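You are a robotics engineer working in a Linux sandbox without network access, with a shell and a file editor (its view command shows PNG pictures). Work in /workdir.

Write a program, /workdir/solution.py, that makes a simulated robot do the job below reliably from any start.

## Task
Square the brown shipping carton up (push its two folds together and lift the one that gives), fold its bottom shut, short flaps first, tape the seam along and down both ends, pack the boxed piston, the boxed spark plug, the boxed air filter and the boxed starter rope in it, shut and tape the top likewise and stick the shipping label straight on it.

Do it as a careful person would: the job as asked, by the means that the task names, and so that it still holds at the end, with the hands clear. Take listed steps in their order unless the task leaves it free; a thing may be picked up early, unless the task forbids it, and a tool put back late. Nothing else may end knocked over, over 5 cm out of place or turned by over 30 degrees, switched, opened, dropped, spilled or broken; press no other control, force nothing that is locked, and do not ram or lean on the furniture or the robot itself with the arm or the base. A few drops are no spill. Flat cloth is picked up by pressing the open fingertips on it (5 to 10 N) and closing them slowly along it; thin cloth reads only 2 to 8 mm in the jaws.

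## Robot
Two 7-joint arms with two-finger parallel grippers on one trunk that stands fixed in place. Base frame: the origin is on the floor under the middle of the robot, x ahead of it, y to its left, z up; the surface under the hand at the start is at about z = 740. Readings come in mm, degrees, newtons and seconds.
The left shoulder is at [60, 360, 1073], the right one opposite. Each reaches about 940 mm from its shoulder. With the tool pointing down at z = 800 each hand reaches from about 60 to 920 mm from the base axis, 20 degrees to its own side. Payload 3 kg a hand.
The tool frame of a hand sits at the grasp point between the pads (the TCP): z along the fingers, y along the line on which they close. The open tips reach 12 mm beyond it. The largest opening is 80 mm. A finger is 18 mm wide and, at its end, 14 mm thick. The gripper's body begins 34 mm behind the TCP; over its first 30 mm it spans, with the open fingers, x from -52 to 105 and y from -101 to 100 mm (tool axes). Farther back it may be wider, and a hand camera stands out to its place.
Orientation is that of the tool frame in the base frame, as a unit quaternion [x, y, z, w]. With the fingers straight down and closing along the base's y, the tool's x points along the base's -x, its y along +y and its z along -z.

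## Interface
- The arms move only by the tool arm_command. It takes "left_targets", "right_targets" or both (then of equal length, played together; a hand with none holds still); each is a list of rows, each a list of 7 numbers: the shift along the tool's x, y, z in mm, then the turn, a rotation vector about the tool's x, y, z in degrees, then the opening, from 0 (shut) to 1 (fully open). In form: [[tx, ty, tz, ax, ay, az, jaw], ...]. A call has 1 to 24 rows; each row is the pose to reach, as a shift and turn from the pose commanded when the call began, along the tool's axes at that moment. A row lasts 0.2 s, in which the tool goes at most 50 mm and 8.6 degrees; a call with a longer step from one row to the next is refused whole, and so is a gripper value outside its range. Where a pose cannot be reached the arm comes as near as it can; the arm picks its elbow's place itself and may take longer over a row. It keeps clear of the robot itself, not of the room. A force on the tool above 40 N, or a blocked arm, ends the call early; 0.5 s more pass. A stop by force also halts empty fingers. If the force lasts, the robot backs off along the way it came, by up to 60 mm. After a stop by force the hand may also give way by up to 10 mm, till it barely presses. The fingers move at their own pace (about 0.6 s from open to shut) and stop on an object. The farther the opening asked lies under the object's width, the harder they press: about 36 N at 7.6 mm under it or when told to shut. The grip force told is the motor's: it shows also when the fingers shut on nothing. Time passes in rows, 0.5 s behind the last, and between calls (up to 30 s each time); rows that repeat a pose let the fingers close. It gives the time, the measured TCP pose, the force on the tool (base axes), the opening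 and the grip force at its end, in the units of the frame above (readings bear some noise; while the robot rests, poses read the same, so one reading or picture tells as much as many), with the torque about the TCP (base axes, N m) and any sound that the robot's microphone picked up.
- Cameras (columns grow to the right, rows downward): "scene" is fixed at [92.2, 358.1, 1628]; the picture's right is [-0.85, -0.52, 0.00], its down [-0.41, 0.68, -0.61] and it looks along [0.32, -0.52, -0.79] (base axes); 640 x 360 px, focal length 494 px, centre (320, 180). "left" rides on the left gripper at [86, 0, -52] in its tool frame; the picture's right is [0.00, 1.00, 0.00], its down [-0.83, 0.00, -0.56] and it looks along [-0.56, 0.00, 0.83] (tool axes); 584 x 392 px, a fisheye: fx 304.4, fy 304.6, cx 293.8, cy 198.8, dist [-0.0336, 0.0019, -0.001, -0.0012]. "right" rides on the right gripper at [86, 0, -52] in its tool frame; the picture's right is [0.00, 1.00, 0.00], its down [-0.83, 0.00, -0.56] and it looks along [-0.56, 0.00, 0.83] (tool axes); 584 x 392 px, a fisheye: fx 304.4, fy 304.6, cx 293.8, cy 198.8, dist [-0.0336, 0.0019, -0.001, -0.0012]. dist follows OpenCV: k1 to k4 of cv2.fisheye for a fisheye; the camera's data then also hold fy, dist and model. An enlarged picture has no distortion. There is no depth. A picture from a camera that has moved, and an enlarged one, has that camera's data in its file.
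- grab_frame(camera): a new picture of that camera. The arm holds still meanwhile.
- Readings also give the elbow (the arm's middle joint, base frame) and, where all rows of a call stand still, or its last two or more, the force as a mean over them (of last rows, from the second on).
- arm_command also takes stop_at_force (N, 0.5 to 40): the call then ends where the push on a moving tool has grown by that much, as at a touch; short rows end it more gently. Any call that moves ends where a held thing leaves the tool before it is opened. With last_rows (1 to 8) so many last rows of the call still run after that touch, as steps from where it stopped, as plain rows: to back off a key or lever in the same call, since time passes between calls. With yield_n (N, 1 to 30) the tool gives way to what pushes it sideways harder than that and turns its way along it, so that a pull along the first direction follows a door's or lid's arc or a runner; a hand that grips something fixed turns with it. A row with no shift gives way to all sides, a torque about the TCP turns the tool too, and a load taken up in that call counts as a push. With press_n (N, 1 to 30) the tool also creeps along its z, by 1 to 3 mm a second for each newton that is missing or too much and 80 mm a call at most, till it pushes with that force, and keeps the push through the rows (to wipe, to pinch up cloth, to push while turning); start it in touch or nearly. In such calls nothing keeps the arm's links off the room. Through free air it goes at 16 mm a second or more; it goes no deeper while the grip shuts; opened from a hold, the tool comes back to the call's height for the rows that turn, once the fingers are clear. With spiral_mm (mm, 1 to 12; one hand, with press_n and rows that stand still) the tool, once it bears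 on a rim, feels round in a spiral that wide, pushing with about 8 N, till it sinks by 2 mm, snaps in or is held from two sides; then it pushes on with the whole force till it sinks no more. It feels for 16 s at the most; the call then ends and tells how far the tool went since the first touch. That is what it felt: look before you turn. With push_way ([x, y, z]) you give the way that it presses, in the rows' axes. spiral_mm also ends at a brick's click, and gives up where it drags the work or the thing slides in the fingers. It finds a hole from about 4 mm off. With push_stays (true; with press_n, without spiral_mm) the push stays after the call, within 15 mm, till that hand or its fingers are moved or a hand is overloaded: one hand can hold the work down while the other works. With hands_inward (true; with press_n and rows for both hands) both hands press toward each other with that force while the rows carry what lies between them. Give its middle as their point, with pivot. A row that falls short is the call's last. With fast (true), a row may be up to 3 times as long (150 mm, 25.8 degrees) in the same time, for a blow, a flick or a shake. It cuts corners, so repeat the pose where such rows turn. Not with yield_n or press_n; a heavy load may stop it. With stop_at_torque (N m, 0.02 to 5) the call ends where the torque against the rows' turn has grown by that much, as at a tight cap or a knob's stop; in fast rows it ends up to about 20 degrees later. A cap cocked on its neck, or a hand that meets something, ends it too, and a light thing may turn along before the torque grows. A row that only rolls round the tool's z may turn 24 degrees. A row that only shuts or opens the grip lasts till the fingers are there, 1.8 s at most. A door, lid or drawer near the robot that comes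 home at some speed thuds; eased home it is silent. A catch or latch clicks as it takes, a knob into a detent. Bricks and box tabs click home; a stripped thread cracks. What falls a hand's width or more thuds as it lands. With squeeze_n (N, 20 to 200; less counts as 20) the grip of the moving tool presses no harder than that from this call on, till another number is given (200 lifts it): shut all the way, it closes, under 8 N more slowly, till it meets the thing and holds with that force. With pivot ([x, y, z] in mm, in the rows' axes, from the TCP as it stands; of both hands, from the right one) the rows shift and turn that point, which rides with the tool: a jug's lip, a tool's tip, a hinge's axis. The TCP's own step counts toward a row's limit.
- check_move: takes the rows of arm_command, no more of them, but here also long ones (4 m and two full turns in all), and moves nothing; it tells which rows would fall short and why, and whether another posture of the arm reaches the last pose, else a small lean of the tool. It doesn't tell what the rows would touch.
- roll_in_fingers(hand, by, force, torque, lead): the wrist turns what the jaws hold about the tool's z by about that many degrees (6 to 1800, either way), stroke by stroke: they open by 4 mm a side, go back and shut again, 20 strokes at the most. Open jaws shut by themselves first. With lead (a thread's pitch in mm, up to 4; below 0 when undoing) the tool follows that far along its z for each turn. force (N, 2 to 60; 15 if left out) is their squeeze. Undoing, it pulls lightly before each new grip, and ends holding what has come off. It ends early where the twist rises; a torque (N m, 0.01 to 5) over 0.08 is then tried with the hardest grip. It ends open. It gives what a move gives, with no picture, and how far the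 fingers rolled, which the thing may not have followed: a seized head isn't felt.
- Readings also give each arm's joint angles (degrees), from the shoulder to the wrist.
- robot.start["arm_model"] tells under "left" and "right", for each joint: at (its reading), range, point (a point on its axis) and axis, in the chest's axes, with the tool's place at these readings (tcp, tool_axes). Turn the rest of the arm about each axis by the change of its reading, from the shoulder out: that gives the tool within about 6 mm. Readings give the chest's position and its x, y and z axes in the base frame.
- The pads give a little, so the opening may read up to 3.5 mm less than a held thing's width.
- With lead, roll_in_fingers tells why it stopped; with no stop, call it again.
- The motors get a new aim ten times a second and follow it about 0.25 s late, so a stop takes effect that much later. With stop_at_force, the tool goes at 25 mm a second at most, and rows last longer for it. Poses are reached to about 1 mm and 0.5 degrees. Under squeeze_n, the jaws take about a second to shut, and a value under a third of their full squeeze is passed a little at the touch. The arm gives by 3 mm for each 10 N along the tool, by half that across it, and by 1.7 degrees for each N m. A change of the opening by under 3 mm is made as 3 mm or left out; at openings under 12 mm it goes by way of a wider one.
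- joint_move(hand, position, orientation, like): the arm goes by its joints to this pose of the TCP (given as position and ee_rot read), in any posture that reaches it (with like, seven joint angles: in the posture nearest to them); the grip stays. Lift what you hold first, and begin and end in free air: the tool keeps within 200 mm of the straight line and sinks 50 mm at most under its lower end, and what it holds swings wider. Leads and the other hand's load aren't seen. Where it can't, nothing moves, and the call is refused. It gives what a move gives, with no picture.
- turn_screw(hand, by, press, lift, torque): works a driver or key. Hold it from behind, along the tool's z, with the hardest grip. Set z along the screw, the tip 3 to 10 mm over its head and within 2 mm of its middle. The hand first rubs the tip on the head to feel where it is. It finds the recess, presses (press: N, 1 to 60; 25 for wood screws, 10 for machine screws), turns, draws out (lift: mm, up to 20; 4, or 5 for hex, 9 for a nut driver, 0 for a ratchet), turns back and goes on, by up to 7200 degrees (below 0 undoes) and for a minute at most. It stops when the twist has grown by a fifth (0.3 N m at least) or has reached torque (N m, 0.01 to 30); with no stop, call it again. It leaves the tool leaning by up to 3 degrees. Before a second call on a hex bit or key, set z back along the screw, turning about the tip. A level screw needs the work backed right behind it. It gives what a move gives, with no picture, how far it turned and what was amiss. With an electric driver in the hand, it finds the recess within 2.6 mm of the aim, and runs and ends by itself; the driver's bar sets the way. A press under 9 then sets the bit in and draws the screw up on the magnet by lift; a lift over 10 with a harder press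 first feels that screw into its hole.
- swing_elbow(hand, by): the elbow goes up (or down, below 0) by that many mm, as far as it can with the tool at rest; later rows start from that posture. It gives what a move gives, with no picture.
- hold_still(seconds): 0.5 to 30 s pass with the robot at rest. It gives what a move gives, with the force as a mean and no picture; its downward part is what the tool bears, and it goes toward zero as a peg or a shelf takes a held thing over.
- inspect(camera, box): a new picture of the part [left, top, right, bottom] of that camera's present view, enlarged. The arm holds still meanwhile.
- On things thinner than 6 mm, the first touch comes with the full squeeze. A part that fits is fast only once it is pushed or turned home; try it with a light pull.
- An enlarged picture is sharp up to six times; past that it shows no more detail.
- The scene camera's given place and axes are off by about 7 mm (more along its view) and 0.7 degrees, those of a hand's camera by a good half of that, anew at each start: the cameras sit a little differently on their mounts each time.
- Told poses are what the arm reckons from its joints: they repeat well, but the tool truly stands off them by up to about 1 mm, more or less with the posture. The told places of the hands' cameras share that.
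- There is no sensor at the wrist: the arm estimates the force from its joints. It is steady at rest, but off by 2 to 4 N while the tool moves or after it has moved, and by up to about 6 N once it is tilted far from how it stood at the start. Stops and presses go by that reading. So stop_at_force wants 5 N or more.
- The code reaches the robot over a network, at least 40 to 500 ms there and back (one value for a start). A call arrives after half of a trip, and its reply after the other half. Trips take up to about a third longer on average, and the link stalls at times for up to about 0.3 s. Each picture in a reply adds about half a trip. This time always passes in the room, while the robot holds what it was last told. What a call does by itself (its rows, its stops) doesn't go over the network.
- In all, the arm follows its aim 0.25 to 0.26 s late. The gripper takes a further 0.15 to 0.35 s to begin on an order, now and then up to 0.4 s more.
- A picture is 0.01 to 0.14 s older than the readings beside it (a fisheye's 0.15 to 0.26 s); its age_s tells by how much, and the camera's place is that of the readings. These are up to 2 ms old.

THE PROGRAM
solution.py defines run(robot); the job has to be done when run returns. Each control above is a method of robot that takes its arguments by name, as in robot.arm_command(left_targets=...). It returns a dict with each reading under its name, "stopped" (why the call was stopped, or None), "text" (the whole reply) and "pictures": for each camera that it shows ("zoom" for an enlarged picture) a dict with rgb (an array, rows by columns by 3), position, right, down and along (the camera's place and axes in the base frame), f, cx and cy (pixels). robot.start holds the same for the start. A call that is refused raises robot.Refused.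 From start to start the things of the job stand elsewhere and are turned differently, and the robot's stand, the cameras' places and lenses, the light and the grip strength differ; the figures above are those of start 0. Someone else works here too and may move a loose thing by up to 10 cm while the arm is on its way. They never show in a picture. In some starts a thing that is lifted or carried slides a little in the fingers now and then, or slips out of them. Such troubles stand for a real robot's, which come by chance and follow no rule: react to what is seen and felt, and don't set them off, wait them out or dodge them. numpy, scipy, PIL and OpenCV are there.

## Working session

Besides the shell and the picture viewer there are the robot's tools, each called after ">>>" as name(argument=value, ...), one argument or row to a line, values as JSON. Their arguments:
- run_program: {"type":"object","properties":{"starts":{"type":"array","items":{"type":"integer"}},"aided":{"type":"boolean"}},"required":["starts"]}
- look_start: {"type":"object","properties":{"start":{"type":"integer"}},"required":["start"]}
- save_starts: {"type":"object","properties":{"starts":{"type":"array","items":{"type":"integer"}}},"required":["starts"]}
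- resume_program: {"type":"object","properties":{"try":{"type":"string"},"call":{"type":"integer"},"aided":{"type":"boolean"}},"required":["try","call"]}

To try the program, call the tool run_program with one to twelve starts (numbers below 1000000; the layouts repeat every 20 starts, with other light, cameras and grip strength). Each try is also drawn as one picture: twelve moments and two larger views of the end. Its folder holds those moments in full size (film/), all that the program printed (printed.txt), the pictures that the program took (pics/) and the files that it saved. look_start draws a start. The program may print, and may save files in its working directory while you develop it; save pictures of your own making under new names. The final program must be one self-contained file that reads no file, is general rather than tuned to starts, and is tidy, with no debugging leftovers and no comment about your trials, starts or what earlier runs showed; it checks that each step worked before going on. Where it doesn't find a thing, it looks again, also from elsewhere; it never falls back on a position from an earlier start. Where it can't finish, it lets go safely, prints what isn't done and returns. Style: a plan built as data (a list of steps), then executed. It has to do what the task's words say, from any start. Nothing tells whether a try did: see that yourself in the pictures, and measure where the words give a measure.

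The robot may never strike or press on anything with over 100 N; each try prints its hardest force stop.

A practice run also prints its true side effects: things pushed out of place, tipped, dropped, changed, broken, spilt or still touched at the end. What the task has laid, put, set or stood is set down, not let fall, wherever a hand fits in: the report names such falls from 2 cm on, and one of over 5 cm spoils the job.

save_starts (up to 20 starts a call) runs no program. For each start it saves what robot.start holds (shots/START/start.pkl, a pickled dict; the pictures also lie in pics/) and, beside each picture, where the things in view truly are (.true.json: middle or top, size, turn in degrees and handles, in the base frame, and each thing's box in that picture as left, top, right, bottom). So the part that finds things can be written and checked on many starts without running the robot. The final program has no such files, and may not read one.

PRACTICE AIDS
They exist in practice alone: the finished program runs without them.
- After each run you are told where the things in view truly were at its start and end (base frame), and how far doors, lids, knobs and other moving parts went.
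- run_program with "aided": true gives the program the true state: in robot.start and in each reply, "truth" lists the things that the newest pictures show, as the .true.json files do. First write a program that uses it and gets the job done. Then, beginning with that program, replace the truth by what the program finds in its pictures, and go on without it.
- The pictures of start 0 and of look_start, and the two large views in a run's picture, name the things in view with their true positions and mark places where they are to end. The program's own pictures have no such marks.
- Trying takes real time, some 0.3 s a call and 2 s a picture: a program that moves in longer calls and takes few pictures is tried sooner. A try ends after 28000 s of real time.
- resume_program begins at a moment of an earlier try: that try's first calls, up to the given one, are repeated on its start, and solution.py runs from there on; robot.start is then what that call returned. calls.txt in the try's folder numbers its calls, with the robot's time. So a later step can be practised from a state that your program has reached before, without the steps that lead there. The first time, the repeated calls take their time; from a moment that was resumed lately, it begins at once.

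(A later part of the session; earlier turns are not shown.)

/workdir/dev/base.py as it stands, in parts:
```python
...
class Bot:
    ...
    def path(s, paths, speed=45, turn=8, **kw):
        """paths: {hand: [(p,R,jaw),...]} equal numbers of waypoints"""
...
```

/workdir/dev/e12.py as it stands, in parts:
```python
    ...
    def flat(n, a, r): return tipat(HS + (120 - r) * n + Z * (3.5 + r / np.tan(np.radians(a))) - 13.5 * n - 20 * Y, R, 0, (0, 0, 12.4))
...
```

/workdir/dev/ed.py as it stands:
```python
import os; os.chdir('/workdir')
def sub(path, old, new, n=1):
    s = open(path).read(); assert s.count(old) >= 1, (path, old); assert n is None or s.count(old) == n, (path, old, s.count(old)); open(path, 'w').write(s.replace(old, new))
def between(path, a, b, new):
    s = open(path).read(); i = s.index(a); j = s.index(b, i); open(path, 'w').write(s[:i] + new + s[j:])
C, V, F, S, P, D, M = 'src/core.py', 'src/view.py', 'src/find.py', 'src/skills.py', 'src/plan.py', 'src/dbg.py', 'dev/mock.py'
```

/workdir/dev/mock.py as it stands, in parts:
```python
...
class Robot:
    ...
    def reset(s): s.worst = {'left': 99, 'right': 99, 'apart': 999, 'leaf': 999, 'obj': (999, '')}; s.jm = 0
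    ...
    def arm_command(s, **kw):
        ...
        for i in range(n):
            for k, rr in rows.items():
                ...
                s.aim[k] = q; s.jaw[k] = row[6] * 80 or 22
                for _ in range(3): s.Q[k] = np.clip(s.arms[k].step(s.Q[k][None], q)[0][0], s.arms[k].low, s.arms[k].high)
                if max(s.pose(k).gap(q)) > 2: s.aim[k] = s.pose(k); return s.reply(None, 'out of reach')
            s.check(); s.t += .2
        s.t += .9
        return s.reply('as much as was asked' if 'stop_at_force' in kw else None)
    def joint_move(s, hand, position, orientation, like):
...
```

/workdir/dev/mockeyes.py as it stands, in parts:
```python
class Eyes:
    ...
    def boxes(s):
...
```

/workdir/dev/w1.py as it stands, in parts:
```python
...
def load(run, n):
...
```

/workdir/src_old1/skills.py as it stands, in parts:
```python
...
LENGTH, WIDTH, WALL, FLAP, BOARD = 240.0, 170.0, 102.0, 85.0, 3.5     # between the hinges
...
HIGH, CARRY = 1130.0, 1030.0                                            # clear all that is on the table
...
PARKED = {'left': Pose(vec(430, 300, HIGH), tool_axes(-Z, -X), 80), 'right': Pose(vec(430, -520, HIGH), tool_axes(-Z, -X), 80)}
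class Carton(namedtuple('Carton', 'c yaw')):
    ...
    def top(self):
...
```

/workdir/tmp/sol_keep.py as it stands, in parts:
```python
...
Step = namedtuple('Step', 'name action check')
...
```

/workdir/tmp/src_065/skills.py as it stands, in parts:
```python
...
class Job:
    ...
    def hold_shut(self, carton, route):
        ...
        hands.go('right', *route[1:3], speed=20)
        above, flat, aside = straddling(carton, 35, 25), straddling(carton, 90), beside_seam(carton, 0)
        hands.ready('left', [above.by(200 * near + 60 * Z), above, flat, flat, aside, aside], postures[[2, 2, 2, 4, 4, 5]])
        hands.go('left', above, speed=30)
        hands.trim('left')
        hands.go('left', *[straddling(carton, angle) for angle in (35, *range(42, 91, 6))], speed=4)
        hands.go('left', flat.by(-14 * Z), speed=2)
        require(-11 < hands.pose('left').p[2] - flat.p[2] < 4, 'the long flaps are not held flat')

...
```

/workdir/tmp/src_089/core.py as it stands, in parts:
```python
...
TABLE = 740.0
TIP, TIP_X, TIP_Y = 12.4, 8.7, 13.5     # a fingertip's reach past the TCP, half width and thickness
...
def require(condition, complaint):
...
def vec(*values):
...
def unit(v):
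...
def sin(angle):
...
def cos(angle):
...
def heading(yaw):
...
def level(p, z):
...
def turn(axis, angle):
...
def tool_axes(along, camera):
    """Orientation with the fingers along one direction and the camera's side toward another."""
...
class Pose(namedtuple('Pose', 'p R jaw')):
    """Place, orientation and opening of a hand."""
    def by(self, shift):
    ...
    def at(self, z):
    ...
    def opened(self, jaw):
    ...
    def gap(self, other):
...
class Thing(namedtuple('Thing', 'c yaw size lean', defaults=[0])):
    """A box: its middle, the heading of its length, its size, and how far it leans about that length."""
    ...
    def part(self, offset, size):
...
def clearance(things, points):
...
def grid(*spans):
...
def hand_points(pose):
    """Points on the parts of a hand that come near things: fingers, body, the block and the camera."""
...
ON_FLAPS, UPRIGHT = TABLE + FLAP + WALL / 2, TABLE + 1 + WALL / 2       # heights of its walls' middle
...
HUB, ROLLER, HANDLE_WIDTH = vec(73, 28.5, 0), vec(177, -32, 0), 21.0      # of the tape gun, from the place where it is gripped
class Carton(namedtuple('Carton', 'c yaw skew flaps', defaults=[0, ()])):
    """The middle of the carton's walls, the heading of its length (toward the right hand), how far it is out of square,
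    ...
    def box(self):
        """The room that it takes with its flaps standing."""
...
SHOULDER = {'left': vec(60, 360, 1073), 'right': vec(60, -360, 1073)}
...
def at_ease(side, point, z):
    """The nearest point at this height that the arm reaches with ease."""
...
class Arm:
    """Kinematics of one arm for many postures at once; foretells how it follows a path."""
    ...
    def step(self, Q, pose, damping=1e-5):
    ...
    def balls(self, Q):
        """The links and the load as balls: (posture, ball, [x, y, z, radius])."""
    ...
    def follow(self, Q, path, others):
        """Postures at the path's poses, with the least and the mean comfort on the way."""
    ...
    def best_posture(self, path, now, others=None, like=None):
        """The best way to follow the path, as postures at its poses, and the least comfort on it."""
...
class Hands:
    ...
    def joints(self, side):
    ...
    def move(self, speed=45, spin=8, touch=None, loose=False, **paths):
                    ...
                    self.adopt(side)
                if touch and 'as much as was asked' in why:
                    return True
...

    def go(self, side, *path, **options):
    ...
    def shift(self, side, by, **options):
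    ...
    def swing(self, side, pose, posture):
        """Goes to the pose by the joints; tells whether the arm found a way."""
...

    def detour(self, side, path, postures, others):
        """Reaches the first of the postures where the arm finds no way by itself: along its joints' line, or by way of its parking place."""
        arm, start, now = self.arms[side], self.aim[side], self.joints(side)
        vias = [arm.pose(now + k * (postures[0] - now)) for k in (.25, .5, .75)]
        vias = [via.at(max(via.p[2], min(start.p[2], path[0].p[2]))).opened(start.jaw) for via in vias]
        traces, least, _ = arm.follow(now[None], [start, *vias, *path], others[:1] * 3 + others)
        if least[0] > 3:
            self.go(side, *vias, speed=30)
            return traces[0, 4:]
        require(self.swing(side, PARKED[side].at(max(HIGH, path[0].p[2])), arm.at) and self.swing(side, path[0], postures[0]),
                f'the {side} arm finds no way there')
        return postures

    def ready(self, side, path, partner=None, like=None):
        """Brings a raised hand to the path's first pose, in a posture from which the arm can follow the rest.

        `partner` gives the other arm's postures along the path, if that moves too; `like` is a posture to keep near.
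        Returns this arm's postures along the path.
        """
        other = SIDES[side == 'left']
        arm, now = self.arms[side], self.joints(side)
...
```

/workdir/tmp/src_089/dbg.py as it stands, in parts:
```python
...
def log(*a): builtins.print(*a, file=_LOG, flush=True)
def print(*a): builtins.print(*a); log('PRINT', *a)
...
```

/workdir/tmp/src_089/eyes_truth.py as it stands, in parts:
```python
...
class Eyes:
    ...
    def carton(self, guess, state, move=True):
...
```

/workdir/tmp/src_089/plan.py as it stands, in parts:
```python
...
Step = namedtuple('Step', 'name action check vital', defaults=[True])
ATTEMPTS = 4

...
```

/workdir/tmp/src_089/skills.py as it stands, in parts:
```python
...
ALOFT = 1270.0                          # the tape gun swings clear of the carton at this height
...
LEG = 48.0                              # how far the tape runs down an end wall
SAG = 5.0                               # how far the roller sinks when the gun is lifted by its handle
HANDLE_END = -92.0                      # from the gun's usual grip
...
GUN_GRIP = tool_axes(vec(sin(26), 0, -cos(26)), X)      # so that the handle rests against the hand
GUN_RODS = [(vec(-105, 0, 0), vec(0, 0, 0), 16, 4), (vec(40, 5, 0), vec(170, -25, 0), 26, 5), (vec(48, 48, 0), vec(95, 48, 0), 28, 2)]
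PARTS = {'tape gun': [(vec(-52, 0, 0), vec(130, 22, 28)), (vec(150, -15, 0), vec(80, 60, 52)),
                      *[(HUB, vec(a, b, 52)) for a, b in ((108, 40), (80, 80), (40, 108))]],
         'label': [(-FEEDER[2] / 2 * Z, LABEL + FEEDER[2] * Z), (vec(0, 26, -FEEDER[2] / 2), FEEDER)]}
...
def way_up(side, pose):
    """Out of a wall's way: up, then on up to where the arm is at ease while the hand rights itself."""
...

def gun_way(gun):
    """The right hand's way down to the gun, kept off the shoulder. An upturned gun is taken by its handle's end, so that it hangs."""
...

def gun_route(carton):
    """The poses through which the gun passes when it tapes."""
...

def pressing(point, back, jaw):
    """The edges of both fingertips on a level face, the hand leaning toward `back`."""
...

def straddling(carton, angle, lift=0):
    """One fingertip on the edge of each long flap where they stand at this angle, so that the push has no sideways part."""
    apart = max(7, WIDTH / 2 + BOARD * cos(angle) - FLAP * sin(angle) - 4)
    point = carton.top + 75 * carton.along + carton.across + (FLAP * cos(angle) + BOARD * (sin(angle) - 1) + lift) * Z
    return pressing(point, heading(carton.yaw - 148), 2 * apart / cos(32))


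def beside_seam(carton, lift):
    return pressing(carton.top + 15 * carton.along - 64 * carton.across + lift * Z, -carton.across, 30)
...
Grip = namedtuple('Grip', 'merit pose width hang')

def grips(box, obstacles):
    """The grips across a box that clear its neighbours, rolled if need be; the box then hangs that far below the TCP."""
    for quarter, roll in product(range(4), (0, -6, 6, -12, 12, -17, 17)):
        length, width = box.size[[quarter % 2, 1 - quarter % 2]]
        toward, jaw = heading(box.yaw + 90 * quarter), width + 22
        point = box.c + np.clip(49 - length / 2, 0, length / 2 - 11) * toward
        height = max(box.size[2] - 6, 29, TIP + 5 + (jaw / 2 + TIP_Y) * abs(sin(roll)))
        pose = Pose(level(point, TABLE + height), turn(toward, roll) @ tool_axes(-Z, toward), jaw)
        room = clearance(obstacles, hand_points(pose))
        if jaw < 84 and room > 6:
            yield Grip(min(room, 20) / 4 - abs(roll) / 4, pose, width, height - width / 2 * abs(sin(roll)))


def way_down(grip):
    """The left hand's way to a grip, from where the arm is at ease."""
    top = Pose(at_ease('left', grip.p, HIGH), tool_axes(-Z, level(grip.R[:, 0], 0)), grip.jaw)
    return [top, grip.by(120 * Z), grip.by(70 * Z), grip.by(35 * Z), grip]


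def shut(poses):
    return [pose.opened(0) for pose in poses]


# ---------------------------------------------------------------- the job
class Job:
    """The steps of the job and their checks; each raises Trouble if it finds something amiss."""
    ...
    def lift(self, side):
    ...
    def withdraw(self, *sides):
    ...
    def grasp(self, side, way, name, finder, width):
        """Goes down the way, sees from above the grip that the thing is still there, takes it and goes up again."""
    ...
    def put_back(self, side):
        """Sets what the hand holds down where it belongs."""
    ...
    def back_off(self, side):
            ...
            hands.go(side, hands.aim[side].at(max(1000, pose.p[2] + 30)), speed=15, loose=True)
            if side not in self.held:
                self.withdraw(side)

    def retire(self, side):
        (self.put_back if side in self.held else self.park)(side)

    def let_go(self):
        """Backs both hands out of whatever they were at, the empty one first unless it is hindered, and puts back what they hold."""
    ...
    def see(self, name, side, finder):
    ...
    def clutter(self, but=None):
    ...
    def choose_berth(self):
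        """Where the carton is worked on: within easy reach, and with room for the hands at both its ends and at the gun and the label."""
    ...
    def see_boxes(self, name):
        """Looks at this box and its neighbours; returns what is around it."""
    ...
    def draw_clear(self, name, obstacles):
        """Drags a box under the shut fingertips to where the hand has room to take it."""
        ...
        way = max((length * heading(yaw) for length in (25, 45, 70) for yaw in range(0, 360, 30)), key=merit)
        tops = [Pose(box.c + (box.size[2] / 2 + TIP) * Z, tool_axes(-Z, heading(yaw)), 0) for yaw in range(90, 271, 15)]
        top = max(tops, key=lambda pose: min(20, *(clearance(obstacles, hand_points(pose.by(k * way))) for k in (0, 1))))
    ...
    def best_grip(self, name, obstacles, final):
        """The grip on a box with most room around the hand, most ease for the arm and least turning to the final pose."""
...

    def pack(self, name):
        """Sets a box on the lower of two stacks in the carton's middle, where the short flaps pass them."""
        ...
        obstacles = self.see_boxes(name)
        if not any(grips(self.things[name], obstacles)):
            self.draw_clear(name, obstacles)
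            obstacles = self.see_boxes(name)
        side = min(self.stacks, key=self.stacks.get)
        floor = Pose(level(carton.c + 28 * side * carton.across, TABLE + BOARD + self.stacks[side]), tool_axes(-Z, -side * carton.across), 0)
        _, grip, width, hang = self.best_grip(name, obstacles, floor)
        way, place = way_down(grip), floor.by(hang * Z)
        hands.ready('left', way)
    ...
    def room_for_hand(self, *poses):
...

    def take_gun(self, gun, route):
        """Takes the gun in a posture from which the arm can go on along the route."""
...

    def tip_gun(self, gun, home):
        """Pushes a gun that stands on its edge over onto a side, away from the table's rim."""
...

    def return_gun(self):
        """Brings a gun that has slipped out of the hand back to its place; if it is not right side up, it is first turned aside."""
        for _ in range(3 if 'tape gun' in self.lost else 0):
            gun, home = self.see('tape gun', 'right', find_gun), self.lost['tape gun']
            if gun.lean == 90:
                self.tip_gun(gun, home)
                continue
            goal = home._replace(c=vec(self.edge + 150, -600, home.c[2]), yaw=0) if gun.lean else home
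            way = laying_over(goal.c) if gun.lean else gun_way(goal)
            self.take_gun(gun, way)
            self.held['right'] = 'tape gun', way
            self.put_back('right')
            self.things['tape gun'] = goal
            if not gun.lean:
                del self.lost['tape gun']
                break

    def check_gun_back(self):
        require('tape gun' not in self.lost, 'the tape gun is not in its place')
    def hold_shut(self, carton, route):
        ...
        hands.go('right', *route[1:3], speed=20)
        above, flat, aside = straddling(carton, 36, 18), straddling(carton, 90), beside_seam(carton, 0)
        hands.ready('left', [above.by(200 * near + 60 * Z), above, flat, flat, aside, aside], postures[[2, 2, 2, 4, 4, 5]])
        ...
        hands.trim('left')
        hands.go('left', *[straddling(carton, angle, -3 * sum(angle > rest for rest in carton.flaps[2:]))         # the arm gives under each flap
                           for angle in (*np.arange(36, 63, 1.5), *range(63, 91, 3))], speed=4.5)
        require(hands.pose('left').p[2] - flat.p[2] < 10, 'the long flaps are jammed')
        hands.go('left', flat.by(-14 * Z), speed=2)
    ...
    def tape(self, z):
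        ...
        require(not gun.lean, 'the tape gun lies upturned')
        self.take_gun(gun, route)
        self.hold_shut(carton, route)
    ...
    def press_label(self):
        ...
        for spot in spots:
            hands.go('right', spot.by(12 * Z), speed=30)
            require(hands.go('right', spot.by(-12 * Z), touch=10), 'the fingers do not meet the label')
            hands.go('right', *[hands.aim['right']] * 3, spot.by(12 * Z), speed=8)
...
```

```bash
cd /workdir; cat > tmp/e1.py <<'EOF'
exec(open('/workdir/dev/ed.py').read())
between(S, 'def straddling', 'def beside_seam', '''def straddling(carton, angle, lift=0):
    """One fingertip on each long flap where they stand at this angle, so that the push has no sideways part."""
    apart = WIDTH / 2 - 64 * sin(angle - 6) + BOARD * cos(angle)
    point = carton.top + 75 * carton.along + (64 * cos(angle) + BOARD * (sin(angle) - 1) + lift) * Z
    return pressing(point, heading(carton.yaw - 148), min(80, 2 * apart / cos(32)))


''')
sub(S, 'straddling(carton, 36, 18)', 'straddling(carton, 35, 25)')
between(S, "        hands.go('left', *[straddling(carton, angle, -3", "        require(hands.pose('left').p[2] - flat.p[2] < 10",
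 "        hands.go('left', *[straddling(carton, angle) for angle in (35, *range(42, 91, 6))], speed=4)\n")
sub(S, 'SAG = 5.0 ', 'SAG = 4.0 ')
sub(P, 'ATTEMPTS = 4', 'ATTEMPTS = 6')
# touches
sub(C, "if touch and 'as much as was asked' in why:", "if touch and ('as much as was asked' in why or 'passed its limit' in why):")
sub(S, "spot.by(-12 * Z), touch=10)", "spot.by(-12 * Z), speed=2.5, touch=10)")
sub(S, "hands.go('right', spot.by(12 * Z), speed=30)\n", "hands.go('right', spot.by(12 * Z), speed=30)\n")
# pressing with a lean
between(S, 'def pressing', 'def straddling', '''def pressing(point, back, jaw, lean=25):
    """The edges of both fingertips on a level face, the hand leaning toward `back`."""
    R = tool_axes(-Z * cos(lean) - back * sin(lean), back)
    return Pose(point - R @ vec(TIP_X * (lean > 0), 0, TIP), R, jaw)


''')
between(S, 'def grips', 'def way_down', '''def grips(box, obstacles):
    """The grips across a box that clear its neighbours, rolled if need be; the box then hangs that far below the TCP."""
    for quarter, roll, play in product(range(4), (0, -6, 6, -12, 12, -17, 17), (22, 14)):
        length, width = box.size[[quarter % 2, 1 - quarter % 2]]
        toward, jaw = heading(box.yaw + 90 * quarter), width + play
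        point = box.c + np.clip(49 - length / 2, 0, length / 2 - 11) * toward
        height = max(box.size[2] - 6, 29, TIP + 5 + (jaw / 2 + TIP_Y) * abs(sin(roll)))
        pose = Pose(level(point, TABLE + height), turn(toward, roll) @ tool_axes(-Z, toward), jaw)
        room = clearance(obstacles, hand_points(pose))
        if width < 62 and room > 6:
            yield Grip(min(room, 20) / 4 - abs(roll) / 4 + (play - 22) / 3, pose, width, height - width / 2 * abs(sin(roll)))


def drags(box, way, obstacles):
    """The poses in which the shut fingertips can drag a box that way, leaning off its neighbours if need be."""
    for yaw, lean in product(range(0, 360, 30), (0, 20, 35)):
        pose = pressing(box.c + box.size[2] / 2 * Z, heading(yaw), 0, lean)
        room = min(clearance(obstacles, hand_points(pose.by(k * way))) for k in (0, 1))
        if room > 6:
            yield Grip(min(room, 20) / 4 - lean / 15, pose, 0, 0)


''')
between(S, "        tops = [Pose(box.c + (box.size[2]", "    def pack(", '''        top = self.easiest(drags(box, way, obstacles)).pose
        hands.ready('left', [*way_down(top), top.by(way)])
        hands.go('left', top.by(120 * Z), top.by(15 * Z), speed=30)
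        require(hands.go('left', top.by(-8 * Z), speed=2.5, touch=6), f'the fingers missed the {name}')
        self.things[name] = box._replace(c=box.c + way)
        hands.shift('left', way - 2 * Z, speed=5)
        hands.shift('left', 25 * Z, speed=8)
        self.lift('left')

    def easiest(self, options):
        """The grip with most merit, less what the left arm lacks in ease for it."""
        best = Grip(-np.inf, None, 0, 0)
        for grip in sorted(options, key=lambda grip: -grip.merit):
            if grip.merit > best.merit:
                ease = self.hands.arms['left'].best_posture(way_down(grip.pose), self.hands.joints('left'))[1]
                best = max(best, grip._replace(merit=grip.merit - max(0, 8 - ease)), key=lambda grip: grip.merit)
        require(best.pose, 'there is no room for the hand')
        return best

''')
sub(S, '''        if not any(grips(self.things[name], obstacles)):
            self.draw_clear(name, obstacles)
            obstacles = self.see_boxes(name)
''', '''        for _ in range(3):
            if not any(grips(self.things[name], obstacles)):
                self.draw_clear(name, obstacles)
                obstacles = self.see_boxes(name)
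''')
sub(S, "        _, grip, width, hang = self.best_grip(name, obstacles, floor)\n",
 "        _, grip, width, hang = self.easiest(grip._replace(merit=grip.merit - grip.pose.gap(floor)[1] / 200)\n"
 "                                            for grip in grips(self.things[name], obstacles))\n")
# backing off
sub(S, '''            if side not in self.held:
                self.withdraw(side)

    def retire''', '''            if side not in self.held:
                if self.held:           # out from under the other arm
                    hands.shift(side, -110 * self.carton.across, speed=15)
                self.withdraw(side)

    def retire''')
between(C, '    def detour', '    def ready', '''    def detour(self, side, path, postures, others):
        """Reaches the path where the arm finds no way to the first of the postures by itself:
        along its joints' line, in a posture nearer to the present one, or by way of its parking place."""
        arm, start, now = self.arms[side], self.aim[side], self.joints(side)
        between = now + np.outer((.25, .5, .75), postures[0] - now)
        vias = [via.at(max(via.p[2], min(start.p[2], path[0].p[2]))).opened(start.jaw) for via in map(arm.pose, between)]
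        traces, least, _ = arm.follow(now[None], [start, *vias, *path], others[:1] * 3 + others)
        if least[0] > 3:
            self.go(side, *vias, speed=30)
            return traces[0, 4:]
        for _ in range(12):
            between = arm.step(between, path[0])[0]
        for trace, least, _ in zip(*arm.follow(between, path, others[1:])):
            if least > 3 and self.swing(side, path[0], trace[0]):
                return trace
        require(self.swing(side, PARKED[side].at(max(HIGH, path[0].p[2])), arm.at) and self.swing(side, path[0], postures[0]),
                f'the {side} arm finds no way there')
        return postures

''')
EOF
python3 tmp/e1.py; grep -n "jaw < 84\|width < 62" src/skills.py; grep -n -A3 "== 7" runs/089_start602/log.txt | cut -c1-200;  sed -n 160,192p runs/089_start602/log.txt | grep -v '^  \. ' | cut -c1-200; cat dev/vlib.py | head -30
```

```text
161:        if width < 62 and room > 6:
128:== 7 tape the bottom [295s] #137 real 396
129-  . #138 ready+22 | qr [-20,-7,36,102,12,112,17]
130-   v17 carton .19,.95/.25,1.00 [ 436.6 -196. ] 254.5 err [-2.4  1.5] 0.5 skew -4 [92. 80. 44. 41.] |  -106 90 bb=44 fb=44 lb=89 lw=88 rb=89 2s
131-  . #141 ready+22 | qr [-32,-5,11,113,-8,103,-22]
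   jm right [ 11.  -6.   7. 102.   9. 111.  20.]
   v20 shut_carton .11,.97 NONE  0s
   v20 shut_carton .11,.97 NONE  0s
   v21 shut_carton .25,.97 [ 439.5 -192.9] 254.1 err [0.5 4.6] 0.1 skew -3 [92. 80. 44. 41.] |  -106 90 bb=44 fb=44 lb=89 lw=88 rb=89 0s
   v21 taped 0.25
   @ ['check_taped', 'require']
PRINT Trying to tape the bottom: the seam is not taped.
   v22 carton .20,.95/.25,1.00 [ 436.8 -196.1] 254.4 err [-2.2  1.4] 0.4 skew -4 [91. 80. 43. 41.] |  -106 90 bb=44 fb=44 lb=89 lw=88 rb=89 1s
   MOVED red tape gun [ 494. -530. 1270.] [445.0, -505.0, 769.0] 1.0 0
   v23 gun .71,1.00/.71,1.00/.35,1.00 [ 408.7 -523.2] 0.6 err [ 0.5 -0.6] -0.4 0s
   jm right [-130.   65.  135.  127.  -47.   80. -167.]
   v24 gun .45,1.00/.45,1.00/.41,1.00 [ 413.5 -525.6] 0.6 err [ 5.3 -3. ] -0.4 1s
   MOVED red tape gun [ 445. -505.  769.] [495.0, -529.0, 1270.0] 1.0 0
   gun in hand (array([36. , 17.3,  0.4]), 1.0, 0) False
   jm right [-50.  44. 106. 106.  21. 100. -97.]
   jm left [ 52.  -2.  22. 127.   0.  30.   0.]
"""offline vision helpers: DATA[n][view] = (pic, truth, pose)"""
import sys, os, pickle, glob, json, time
os.chdir('/workdir')
for f in ('core','view','find'): exec(open(f'src/{f}.py').read())
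from PIL import Image, ImageDraw
np.set_printoptions(precision=1, suppress=True, linewidth=200)
log = print
DATA = {int(f.split('start')[1][:3]) - 100: pickle.load(open(f, 'rb')) for f in sorted(glob.glob('runs/*_start1[01][0-9]/survey.pkl'))}
TRUE = {int(k): v for k, v in json.load(open('dev/extra.json')).items()}
def sheet(ims, cols, name='tmp/a.png', scale=1):
    ims = [np.clip(np.asarray(i), 0, 255).astype(np.uint8) for i in ims]; ims = [np.dstack([i] * 3) if i.ndim == 2 else i for i in ims]
    h = max(i.shape[0] for i in ims); w = max(i.shape[1] for i in ims); rows = -(-len(ims) // cols)
    out = np.zeros((rows * h, cols * w, 3), np.uint8)
    for k, i in enumerate(ims): out[k // cols * h:k // cols * h + i.shape[0], k % cols * w:k % cols * w + i.shape[1]] = i
    im = Image.fromarray(out); im.resize((int(im.width * scale), int(im.height * scale)), Image.LANCZOS).save(name)
def draw(view, shape, scale=2, crop=None):
    im = cv2.resize(view.picture['rgb'], None, fx=scale, fy=scale, interpolation=cv2.INTER_CUBIC)
    solid = shape.shape[2] == 3; L = (borders(shape) if solid else shape)[0]
    P = (L[:, :1] + L[:, 1:] * np.linspace(.03, .97, 14)[:, None]).reshape(1, -1, 3)
    ok = view.sees(P, shape)[0] if solid else np.ones(P.shape[1], bool); u, v = view.pixels(P[0])
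    for a, b in zip(u[ok], v[ok]): cv2.circle(im, (int((a + .5) * scale), int((b + .5) * scale)), 1, (0, 255, 255), -1)
    if crop: a, b = int(np.clip(u.mean() * scale - crop, 0, im.shape[1] - 2 * crop)), int(np.clip(v.mean() * scale - crop, 0, im.shape[0] - 2 * crop)); im = im[b:b + 2 * crop, a:a + 2 * crop]
    return im
one = lambda P: [np.array([p]) for p in P]
_fit = fit; FITS = []
def fit(views, shape, *a):
    f = _fit(views, shape, *a); FITS.append((f, shape(*f.values[:, None]))); return f
def scores():
    s = '/'.join(f'{f.edges:.2f},{f.paint:.2f}' for f, _ in FITS).replace('0.', '.'); FITS.clear(); return s
```

```bash
cd /workdir; cat > tmp/t1.py <<'EOF'
import sys, os, pickle
os.chdir('/workdir')
for f in ('core', 'view', 'find', 'skills', 'plan'): exec(open(f'src/{f}.py').read())
np.set_printoptions(precision=0, suppress=True, linewidth=200)
st = pickle.load(open('shots/2/start.pkl', 'rb')); L, R = Arm(st, 'left'), Arm(st, 'right')
carton = Carton(vec(436.6, -196, ON_FLAPS), 254.5); route = gun_route(carton)
R.load = [(a @ GUN_GRIP, b @ GUN_GRIP, radius, n) for a, b, radius, n in GUN_RODS]
q = vec(-51, 40, 105, 106, 24, 102, -99)
post = R.follow(q[None], route, [None] * len(route))[0][0]; print(post[2])
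near = -carton.across
above, flat, aside = straddling(carton, 35, 25), straddling(carton, 90), beside_seam(carton, 0)
path = [above.by(200 * near + 60 * Z), above, flat, flat, aside, aside]; others = list(R.balls(post[[2, 2, 2, 4, 4, 5]]))
now = vec(2, -33, 6, 142, 4, 71, 6)
b, m = L.best_posture(path, now, others); print(b[0], m)
print('direct', L.follow(now[None], [L.pose(now), *path], [others[0], *others])[1])
between = now + np.outer((.25, .5, .75), b[0] - now)
for _ in range(12): between = L.step(between, path[0])[0]
for t, l, _ in zip(*L.follow(between, path, others)): print(t[0], l)
EOF
python3 tmp/t1.py
```

```text
[ -23.   56.   69.   87.    5.  102. -114.]
[ 56.  -2.  19. 128.   1.  29.   0.] 5.603454339585735
direct [-2.]
[ 35.  -2.  39. 128.   2.  29.  -1.] -0.27722966340412114
[ 43.  -2.  31. 128.   1.  29.  -0.] 2.583719570152738
[ 50.  -2.  24. 128.   1.  29.   0.] 5.603454339595178
```

```bash
cd /workdir; cat > tmp/e2.py <<'EOF'
exec(open('/workdir/dev/ed.py').read())
between(S, 'def gun_way', 'def gun_route', '''def gun_way(gun, side='right'):
    """A hand's way down to the gun, kept off the shoulder. An upturned gun is taken by its handle's end, so that it hangs."""
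    nose = heading(gun.yaw)
    grip = Pose(gun.c + HANDLE_END * nose - 11 * Z, tool_axes(-Z, nose), 46) if gun.lean else Pose(gun.c, gun.axes @ GUN_GRIP, 46)
    reach = level(grip.p - SHOULDER[side], 0)
    out, back = (unit(reach) * max(0, excess) for excess in (440 - np.linalg.norm(reach), np.linalg.norm(reach) - 600))
    return [grip.by(out - back).at(ALOFT), grip.by(out + 130 * Z), grip.by(out / 3 + 70 * Z), grip.by(35 * Z), grip]


def laying_over(place, side):
    """The way on which the hanging gun is swung past the vertical and laid on its other side, its nose pointing ahead."""
    arc = [Pose(place + (HANDLE_END + 320 * (1 - cos(angle))) * X + 290 * sin(angle) * Z, turn(Y, -min(55, 1.2 * angle)) @ tool_axes(-Z, -X), 46)
           for angle in (90, 75, 60, 45, 30, 15, 7, 0)]
    return [Pose(at_ease(side, place, ALOFT), arc[-1].R, 46), arc[0].by(60 * Z), *arc]


''')
between(S, '    def take_gun', '    def tip_gun', '''    def take_gun(self, side, gun, route):
        """Takes the gun in a posture from which the arm can go on along the route."""
        hands, way = self.hands, gun_way(gun, side)
        require(self.room_for_hand(way[-1]), 'there is no room to take the tape gun')
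        postures = hands.arms[side].best_posture(route, hands.joints(side))[0]
        require(postures is not None, 'the tape gun cannot be brought there')
        hands.ready(side, [*way, *way[::-1]], like=postures[0])
        self.grasp(side, way, 'tape gun', find_gun, HANDLE_WIDTH)
        hands.arms[side].load = [(a @ GUN_GRIP, b @ GUN_GRIP, radius, n) for a, b, radius, n in GUN_RODS]

    def move_gun(self, side, gun, goal):
        way = laying_over(goal.c, side) if gun.lean else gun_way(goal, side)
        self.take_gun(side, gun, way)
        self.held[side] = 'tape gun', way
        self.put_back(side)
        self.things['tape gun'] = goal

    def pass_gun(self):
        """With the left hand, lays the gun on a free spot where the right one can take it."""
        gun, obstacles = self.see('tape gun', 'left', find_gun), [*self.clutter(but='tape gun'), self.carton.box]

        def merit(goal):
            points = np.vstack([hand_points(gun_way(goal)[-1]), *(goal.part(*part).points() for part in PARTS['tape gun'])])
            return min(15, clearance(obstacles, points)) - np.linalg.norm(goal.c - SHOULDER['right']) / 30

        spots = grid((self.edge + 90, self.edge + 300, 8), (-30, 210, 9), (gun.c[2], gun.c[2], 1))
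        self.move_gun('left', gun, max((Thing(c, yaw, gun.size) for c in spots for yaw in ((0,) if gun.lean else (0, 20, 40, 60))), key=merit))

''')
between(S, '    def return_gun', '    def check_gun_back', '''    def return_gun(self):
        """Brings a gun that has slipped out of the hand back to its place; if need be it is first tipped, passed or turned over."""
        for _ in range(4 if 'tape gun' in self.lost else 0):
            gun, home = self.see('tape gun', 'right', find_gun), self.lost['tape gun']
            if gun.lean == 90:
                self.tip_gun(gun, home)
            elif gun.c[1] > -100 and self.hands.arms['right'].best_posture(gun_way(gun), self.hands.joints('right'))[1] < 3:
                self.pass_gun()
            elif gun.lean:
                self.move_gun('right', gun, home._replace(c=vec(self.edge + 150, -600, home.c[2]), yaw=0))
            else:
                self.move_gun('right', gun, home)
                del self.lost['tape gun']
                break

''')
sub(S, "self.take_gun(gun, route)", "self.take_gun('right', gun, route)")
EOF
python3 tmp/e2.py
cat > tmp/plan.py <<'EOF'
GUN = [None]
_thing = thing
find_gun = lambda views, guess, reach: GUN[0] or _thing('red tape gun')
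_mg = Job.move_gun
def move_gun(self, side, gun, goal):
    OUT.append(f'{side[0]}>{goal.c[:2]}{goal.yaw:.0f}'); _mg(self, side, gun, goal); GUN[0] = goal
Job.move_gun = move_gun
OUT = []
def trials(job):
    rng = np.random.default_rng(int(job.edge)); home = job.things['tape gun']; job.choose_berth(); job.carton = job.berth._replace(c=level(job.berth.c, ON_FLAPS)); robot = job.hands.robot
    for k in [k for k in robot.boxes if 'gun' in k]: robot.boxes.pop(k)
    n = 0
    while n < 7:
        g = Thing(vec(job.edge + rng.uniform(60, 400), rng.uniform(-50, 330), home.c[2]), rng.uniform(-180, 180), home.size, rng.choice([0, 0, 180]))
        pts = np.vstack([g.part(*p).points() for p in PARTS['tape gun']])
        if clearance([*job.clutter(but='tape gun'), job.carton.box], pts) < 0 or pts[:, 0].min() < job.edge - 40 or pts[:, 1].max() > 470: continue
        n += 1; GUN[0] = g; job.things['tape gun'] = g; job.lost['tape gun'] = home; OUT.clear(); robot.reset()
        try: job.return_gun(); res = 'OK' if not job.lost else 'left'
        except Trouble as e: res = str(e) + ' @' + ','.join(f.name for f in traceback.extract_tb(e.__traceback__)[1:]); job.let_go()
        w = robot.worst; print('  ', g.c[:2], f'{g.yaw:.0f} {g.lean}', *OUT, res, f"l{w['left']:.0f} r{w['right']:.0f} a{w['apart']:.0f} {w['obj'][1]}{w['obj'][0]:.0f}", list(job.held))
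    GUN[0] = None
PLAN = [PLAN[0], Step('x', trials, lambda job: None)]
EOF
export OMP_NUM_THREADS=1 OPENBLAS_NUM_THREADS=1; (python3 dev/mock.py 3 0 > tmp/m1 2>&1 & python3 dev/mock.py 2 7 > tmp/m2 2>&1; wait); cat tmp/m1 tmp/m2 | cut -c1-220
```

```text
   [513. -24.] 3 0 r>[ 508. -474.]2 there is no room to take the tape gun @return_gun,move_gun,move_gun,take_gun,require l32 r36 a146 l:piston326 []
   [714.  45.] -132 0 l>[420.   0.]0 r>[ 508. -474.]2 OK l16 r18 a74 l:piston28 []
   [644. -18.] -63 0 r>[ 508. -474.]2 OK l17 r18 a122 r:starter rope62 []
   [683.  86.] -127 0 l>[420.   0.]0 r>[ 508. -474.]2 OK l17 r18 a74 l:feeder5 []
   [500.  31.] 14 180 r>[ 480. -600.]0 r>[ 508. -474.]2 OK l17 r10 a67 r:piston19 []
   [597.  18.] 10 0 r>[ 508. -474.]2 there is no room to take the tape gun @return_gun,move_gun,move_gun,take_gun,require l17 r36 a166 l:piston326 []
   [657. -18.] 104 0 r>[ 508. -474.]2 there is no room to take the tape gun @return_gun,move_gun,move_gun,take_gun,require l17 r36 a220 l:piston326 []
3 e330 t367 c142 cpu18 L[200, 75, 202, 75, 135]
   [560. 294.] 11 0 r>[ 458. -524.]2 the right arm has no posture for this @return_gun,move_gun,move_gun,take_gun,ready l32 r35 a35 l:piston322 []
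   [587. 266.] 57 0 r>[ 458. -524.]2 the right arm has no posture for this @return_gun,move_gun,move_gun,take_gun,ready l32 r35 a52 l:piston322 []
   [473.  75.] -47 180 r>[ 430. -600.]0 the right arm has no posture for this @return_gun,move_gun,move_gun,take_gun,ready l32 r36 a54 l:piston322 []
   [587. 315.] -4 0 l>[370.   0.]0 the left arm has no posture for this @return_gun,pass_gun,move_gun,move_gun,take_gun,ready l32 r35 a43 l:label305 []
   [482. -49.] 162 180 r>[ 430. -600.]0 there is no room to take the tape gun @return_gun,move_gun,move_gun,take_gun,require l32 r36 a155 l:piston322 []
   [663. 293.] 155 0 l>[370.   0.]0 the left arm has no posture for this @return_gun,pass_gun,move_gun,move_gun,take_gun,ready l32 r35 a83 l:label307 []
   [442.  54.] -120 180 r>[ 430. -600.]0 r>[ 458. -524.]2 OK l32 r8 a20 r:air filter-7 []
0 e280 t165 c60 cpu10 L[67] x[l32 r8 a20 f125 r:air filter-7 j3]
   [557. -21.] 13 0 r>[ 408. -524.]2 there is no room to take the tape gun @return_gun,move_gun,move_gun,take_gun,require l32 r36 a170 l:label314 []
   [446. 253.] 37 180 r>[ 380. -600.]0 the right arm has no posture for this @return_gun,move_gun,move_gun,take_gun,ready l32 r33 a1 l:label314 []
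   [492. 291.] -136 0 l>[350. -30.]20 r>[ 408. -524.]2 there is no room to take the tape gun @return_gun,move_gun,move_gun,take_gun,require l22 r34 a10 l:feeder-5 []
   [548. 330.] 35 0 r>[ 408. -524.]2 the right arm has no posture for this @return_gun,move_gun,move_gun,take_gun,ready l33 r34 a26 l:label314 []
   [394. -10.] -6 0 r>[ 408. -524.]2 there is no room to take the tape gun @return_gun,move_gun,move_gun,take_gun,require l33 r35 a98 l:label314 []
   [515.  -3.] 12 180 r>[ 380. -600.]0 there is no room to take the tape gun @return_gun,move_gun,move_gun,take_gun,require l33 r36 a132 r:feeder314 []
   [562.  24.] -174 0 l>[350. -30.]20 the left arm has no posture for this @return_gun,pass_gun,move_gun,move_gun,take_gun,ready l33 r36 a142 l:label304 []
2 e230 t133 c46 cpu11 L[150]
   [767.  42.] 168 0 l>[520.  90.]0 the left arm has no posture for this @return_gun,pass_gun,move_gun,move_gun,take_gun,ready l32 r36 a234 l:piston322 []
   [610. 101.] 175 0 r>[ 608. -474.]2 OK l32 r20 a119 r:air filter37 []
   [605.  77.] -165 0 l>[520.  90.]0 the left arm has no posture for this @return_gun,pass_gun,move_gun,move_gun,take_gun,ready l32 r37 a134 l:piston322 []
   [623. 150.] -131 0 l>[520.  90.]0 r>[ 608. -474.]2 OK l17 r16 a26 l:air filter14 []
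   [652. 164.] -108 0 l>[520.  90.]0 r>[ 608. -474.]2 OK l17 r16 a26 l:feeder-20 []
A hand is hindered: the left arm has no posture for this.
A hand is hindered: the left arm has no posture for this.
A hand is hindered: the left arm has no posture for this.
A hand is hindered: the left arm has no posture for this.
   [652. 103.] -94 180 l>[520.  90.]0 the left arm has no posture for this @return_gun,pass_gun,move_gun,move_gun,put_back,ready l12 r37 a147 l:label-21 ['left']
   [774.   7.] -102 0 l>[520.  90.]0 r>[ 608. -474.]2 OK l10 r16 a26 l:air filter34 []
7 e430 t420 c167 cpu24 L[202, 212, 72, 228, 72, 105, 75, 240, 72]
```

```bash
cd /workdir; cat > tmp/e3.py <<'EOF'
exec(open('/workdir/dev/ed.py').read())
sub(S, "            elif gun.c[1] > -100 and self.hands.arms['right'].best_posture(gun_way(gun), self.hands.joints('right'))[1] < 3:\n",
 "            elif gun.c[1] > (130 if self.hands.arms['right'].best_posture(gun_way(gun), self.hands.joints('right'))[1] > 8 else -100):\n")
sub(S, "(-30, 210, 9)", "(-30, 120, 6)")
EOF
python3 tmp/e3.py; export OMP_NUM_THREADS=1 OPENBLAS_NUM_THREADS=1; (python3 dev/mock.py 3 0 > tmp/m1 2>&1 & python3 dev/mock.py 2 5 > tmp/m2 2>&1; wait); cat tmp/m1 tmp/m2 | cut -c1-150; mv tmp/plan.py tmp/plan_relay.py
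(for i in 1 2 3; do INJ=$i B=8 python3 dev/mock.py 18 2 7 ; done > tmp/m1 2>&1 & for i in 5 6 7; do INJ=$i B=19 python3 dev/mock.py 18 2 ; done > tmp/m2 2>&1; wait); grep -h "let go\|hinder" tmp/m1 tmp/m2 | sed 's/np.float64//g; s/np.int64//g' | cut -c1-170
```

```text
   [513. -24.] 3 0 r>[ 508. -474.]2 there is no room to take the tape gun @return_gun,move_gun,move_gun,take_gun,require l32 r36 a146 l:piston326 []
   [714.  45.] -132 0 l>[420.   0.]0 r>[ 508. -474.]2 OK l16 r18 a74 l:piston28 []
   [644. -18.] -63 0 r>[ 508. -474.]2 OK l17 r18 a122 r:starter rope62 []
   [683.  86.] -127 0 l>[420.   0.]0 r>[ 508. -474.]2 OK l17 r18 a74 l:feeder5 []
   [500.  31.] 14 180 r>[ 480. -600.]0 r>[ 508. -474.]2 OK l17 r10 a67 r:piston19 []
   [597.  18.] 10 0 r>[ 508. -474.]2 there is no room to take the tape gun @return_gun,move_gun,move_gun,take_gun,require l17 r36 a166 l:piston326 []
   [657. -18.] 104 0 r>[ 508. -474.]2 there is no room to take the tape gun @return_gun,move_gun,move_gun,take_gun,require l17 r36 a220 l:piston326 []
3 e330 t367 c142 cpu16 L[200, 75, 202, 75, 135]
   [560. 294.] 11 0 l>[370.   0.]0 r>[ 458. -524.]2 OK l5 r13 a35 l:label8 []
   [587. 266.] 57 0 l>[370.   0.]0 r>[ 458. -524.]2 OK l19 r13 a52 l:label-22 []
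   [473.  75.] -47 180 r>[ 430. -600.]0 the right arm has no posture for this @return_gun,move_gun,move_gun,take_gun,ready l24 r36 a53 l:piston322 []
   [587. 315.] -4 0 l>[370.   0.]0 the left arm has no posture for this @return_gun,pass_gun,move_gun,move_gun,take_gun,ready l24 r35 a43 l:label305 [
   [482. -49.] 162 180 r>[ 430. -600.]0 there is no room to take the tape gun @return_gun,move_gun,move_gun,take_gun,require l32 r37 a154 l:piston322 
   [663. 293.] 155 0 l>[370.   0.]0 the left arm has no posture for this @return_gun,pass_gun,move_gun,move_gun,take_gun,ready l32 r36 a83 l:label307 
   [442.  54.] -120 180 r>[ 430. -600.]0 r>[ 458. -524.]2 OK l32 r8 a20 r:air filter-7 []
0 e280 t344 c130 cpu15 L[31, 68, 29, 68, 67] x[l32 r8 a20 f125 r:air filter-7 j3]
   [557. -21.] 13 0 r>[ 408. -524.]2 there is no room to take the tape gun @return_gun,move_gun,move_gun,take_gun,require l32 r36 a170 l:label314 []
A hand is hindered: the left arm has no posture for this.
A hand is hindered: the left arm has no posture for this.
A hand is hindered: the left arm has no posture for this.
A hand is hindered: the left arm has no posture for this.
   [446. 253.] 37 180 l>[350. -30.]0 the left arm has no posture for this @return_gun,pass_gun,move_gun,move_gun,put_back,ready l12 r33 a1 l:starter r
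   [492. 291.] -136 0 l>[350. -30.]20 r>[ 408. -524.]2 there is no room to take the tape gun @return_gun,move_gun,move_gun,take_gun,require l22 r34 a1
   [548. 330.] 35 0 l>[350. -30.]20 r>[ 408. -524.]2 there is no room to take the tape gun @return_gun,move_gun,move_gun,take_gun,require l14 r34 a26 
   [394. -10.] -6 0 r>[ 408. -524.]2 there is no room to take the tape gun @return_gun,move_gun,move_gun,take_gun,require l26 r35 a98 l:label314 []
   [515.  -3.] 12 180 r>[ 380. -600.]0 there is no room to take the tape gun @return_gun,move_gun,move_gun,take_gun,require l26 r36 a132 r:feeder314 [
   [562.  24.] -174 0 l>[350. -30.]20 the left arm has no posture for this @return_gun,pass_gun,move_gun,move_gun,take_gun,ready l11 r36 a142 l:feeder
2 e230 t225 c86 cpu12 L[124, 40, 148]
   [452.  79.] -153 0 l>[370.   0.]0 r>[ 458. -474.]2 OK l19 r12 a38 l:piston-3 []
   [454. -27.] 157 0 r>[ 458. -474.]2 there is no room to take the tape gun @return_gun,move_gun,move_gun,take_gun,require l24 r36 a124 l:piston330 []
   [587. 266.] 57 0 l>[370.   0.]0 r>[ 458. -474.]2 OK l19 r12 a52 l:feeder-22 []
   [467. 309.] -41 0 l>[370.   0.]0 r>[ 458. -474.]2 OK l3 r12 a9 l:air filter5 []
   [587. 315.] -4 0 l>[370.   0.]0 the left arm has no posture for this @return_gun,pass_gun,move_gun,move_gun,take_gun,ready l24 r35 a43 l:feeder313 
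A hand is hindered: the left arm has no posture for this.
A hand is hindered: the left arm has no posture for this.
A hand is hindered: the left arm has no posture for this.
A hand is hindered: the left arm has no posture for this.
   [608. 244.] -123 180 l>[370.   0.]0 the left arm has no posture for this @return_gun,pass_gun,move_gun,move_gun,put_back,ready l24 r36 a68 l:feeder
A hand is hindered: the left arm has no posture for this.
A hand is hindered: the left arm has no posture for this.
A hand is hindered: the left arm has no posture for this.
A hand is hindered: the left arm has no posture for this.
   [432. 302.] 134 180 l>[370.   0.]0 the left arm has no posture for this @return_gun,pass_gun,move_gun,move_gun,put_back,ready l14 r33 a10 l:piston3
5 e280 t422 c168 cpu19 L[186, 66, 29, 66, 244, 66, 49] x[l14 r33 a10 f227 l:piston3 j2]
   let go dict_keys([]) {'left': (23.0), 'right': (20.0), 'apart': (50.0), 'leaf': (61.0), 'obj': ((203.6514053993382), 'l:piston')}
   let go dict_keys([]) {'left': (18.0), 'right': (13.0), 'apart': (27.0), 'leaf': (124.0), 'obj': ((234.18367058452782), 'r:feeder')}
   let go dict_keys([]) {'left': (24.0), 'right': (16.0), 'apart': (50.0), 'leaf': (148.0), 'obj': ((271.1183569094241), 'r:feeder')}
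   let go dict_keys([]) {'left': (23.0), 'right': (21.0), 'apart': (49.0), 'leaf': (61.0), 'obj': ((203.6514053993382), 'l:piston')}
   let go dict_keys([]) {'left': (18.0), 'right': (9.0), 'apart': (26.0), 'leaf': (113.0), 'obj': ((242.45926502445352), 'l:piston')}
   let go dict_keys([]) {'left': (24.0), 'right': (16.0), 'apart': (49.0), 'leaf': (148.0), 'obj': ((322.0674725793979), 'l:piston')}
   let go dict_keys([]) {'left': (15.0), 'right': (23.0), 'apart': (65.0), 'leaf': (61.0), 'obj': ((181.429938290355), 'l:piston')}
   let go dict_keys([]) {'left': (9.0), 'right': (12.0), 'apart': (65.0), 'leaf': (124.0), 'obj': ((211.47964273096179), 'l:piston')}
A hand is hindered: the left arm has no posture for this.
A hand is hindered: the left arm has no posture for this.
A hand is hindered: the left arm has no posture for this.
A hand is hindered: the left arm has no posture for this.
   let go dict_keys([]) {'left': (11.0), 'right': (19.0), 'apart': (65.0), 'leaf': (148.0), 'obj': ((307.4805708605524), 'l:air filter')}
   let go dict_keys([]) {'left': (19.0), 'right': (17.0), 'apart': (19.0), 'leaf': (61.0), 'obj': ((168.8435496722492), 'r:feeder')}
   let go dict_keys([]) {'left': (12.0), 'right': (11.0), 'apart': (29.0), 'leaf': (72.0), 'obj': ((170.8942850638058), 'r:feeder')}
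   let go dict_keys([]) {'left': (19.0), 'right': (18.0), 'apart': (19.0), 'leaf': (61.0), 'obj': ((236.01754637085872), 'r:feeder')}
   let go dict_keys([]) {'left': (12.0), 'right': (12.0), 'apart': (13.0), 'leaf': (118.0), 'obj': ((236.59565225773912), 'r:feeder')}
A hand is hindered: the left arm has no posture for this.
A hand is hindered: the left arm has no posture for this.
A hand is hindered: the left arm has no posture for this.
A hand is hindered: the left arm has no posture for this.
   let go dict_keys([]) {'left': (4.0), 'right': (18.0), 'apart': (65.0), 'leaf': (61.0), 'obj': ((269.32654111901815), 'l:label')}
   let go dict_keys([]) {'left': (10.0), 'right': (13.0), 'apart': (65.0), 'leaf': (124.0), 'obj': ((245.6327251798648), 'l:feeder')}
```

```bash
cd /workdir; cat > tmp/t1.py <<'EOF'
import sys, os, pickle
os.chdir('/workdir')
for f in ('core', 'view', 'find', 'skills', 'plan'): exec(open(f'src/{f}.py').read())
np.set_printoptions(precision=0, suppress=True, linewidth=200)
st = pickle.load(open('shots/18/start.pkl', 'rb')); L, R = Arm(st, 'left'), Arm(st, 'right')
qr = vec(-7,68,58,46,5,115,-110); B = R.balls(qr[None])[0]
def apart(q):
    A = L.balls(q[None])[0]; D = cdist(A[:, :3], B[:, :3]) - A[:, 3:] - B[:, 3]; return round(D.min()), np.unravel_index(D.argmin(), D.shape)
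print(apart(vec(42,30,13,88,11,42,-39)), apart(vec(43,34,12,89,11,38,-40)), apart(vec(44,36,12,91,12,31,-42)))
q0 = vec(43,34,12,89,11,38,-40); p0 = L.pose(q0); print(p0.p)
import re
print([l[:100] for l in open('runs/089_start618/log.txt') if ' carton ' in l and 'err' in l][-1])
yaw = 240
for name, d in (('across110', -110 * heading(yaw + 90)), ('across70', -70 * heading(yaw + 90)), ('shoulder80', 80 * unit(level(SHOULDER['left'] - p0.p, 0))), ('none', 0 * Z)):
    p1 = p0.by(d); path = [p0, p1, *way_up('left', p1), PARKED['left']]; dense = [p0] + [x for a, b in zip(path, path[1:]) for x in a.toward(b, 4)]
    tr, least, _ = L.follow(q0[None], dense, [None] * len(dense)); print(name, least, [apart(q)[0] for q in tr[0]])
EOF
python3 tmp/t1.py
```

```text
(2, (np.int64(23), np.int64(9))) (17, (np.int64(17), np.int64(10))) (29, (np.int64(17), np.int64(10)))
[ 503. -263.  992.]
   v25 carton .22,.95/.31,1.00 [ 531.6 -198.3] 242.9 err [-2.9  1.7] -0.1 skew -0 [ 80. 106.  56.  4
across110 [11.] [17, 42, 54, 55, 61, 58, 50, 43, 37, 38, 43, 53, 65, 170, 225, 277, 316]
across70 [11.] [17, 33, 47, 54, 54, 51, 48, 40, 34, 39, 45, 58, 75, 175, 222, 276, 316]
shoulder80 [14.] [17, 36, 54, 56, 61, 59, 58, 59, 61, 68, 72, 81, 93, 168, 217, 276, 316]
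none [10.] [17, 17, 17, 17, 17, 14, 9, 6, -1, 20, 48, 69, 92, 168, 217, 276, 316]
```

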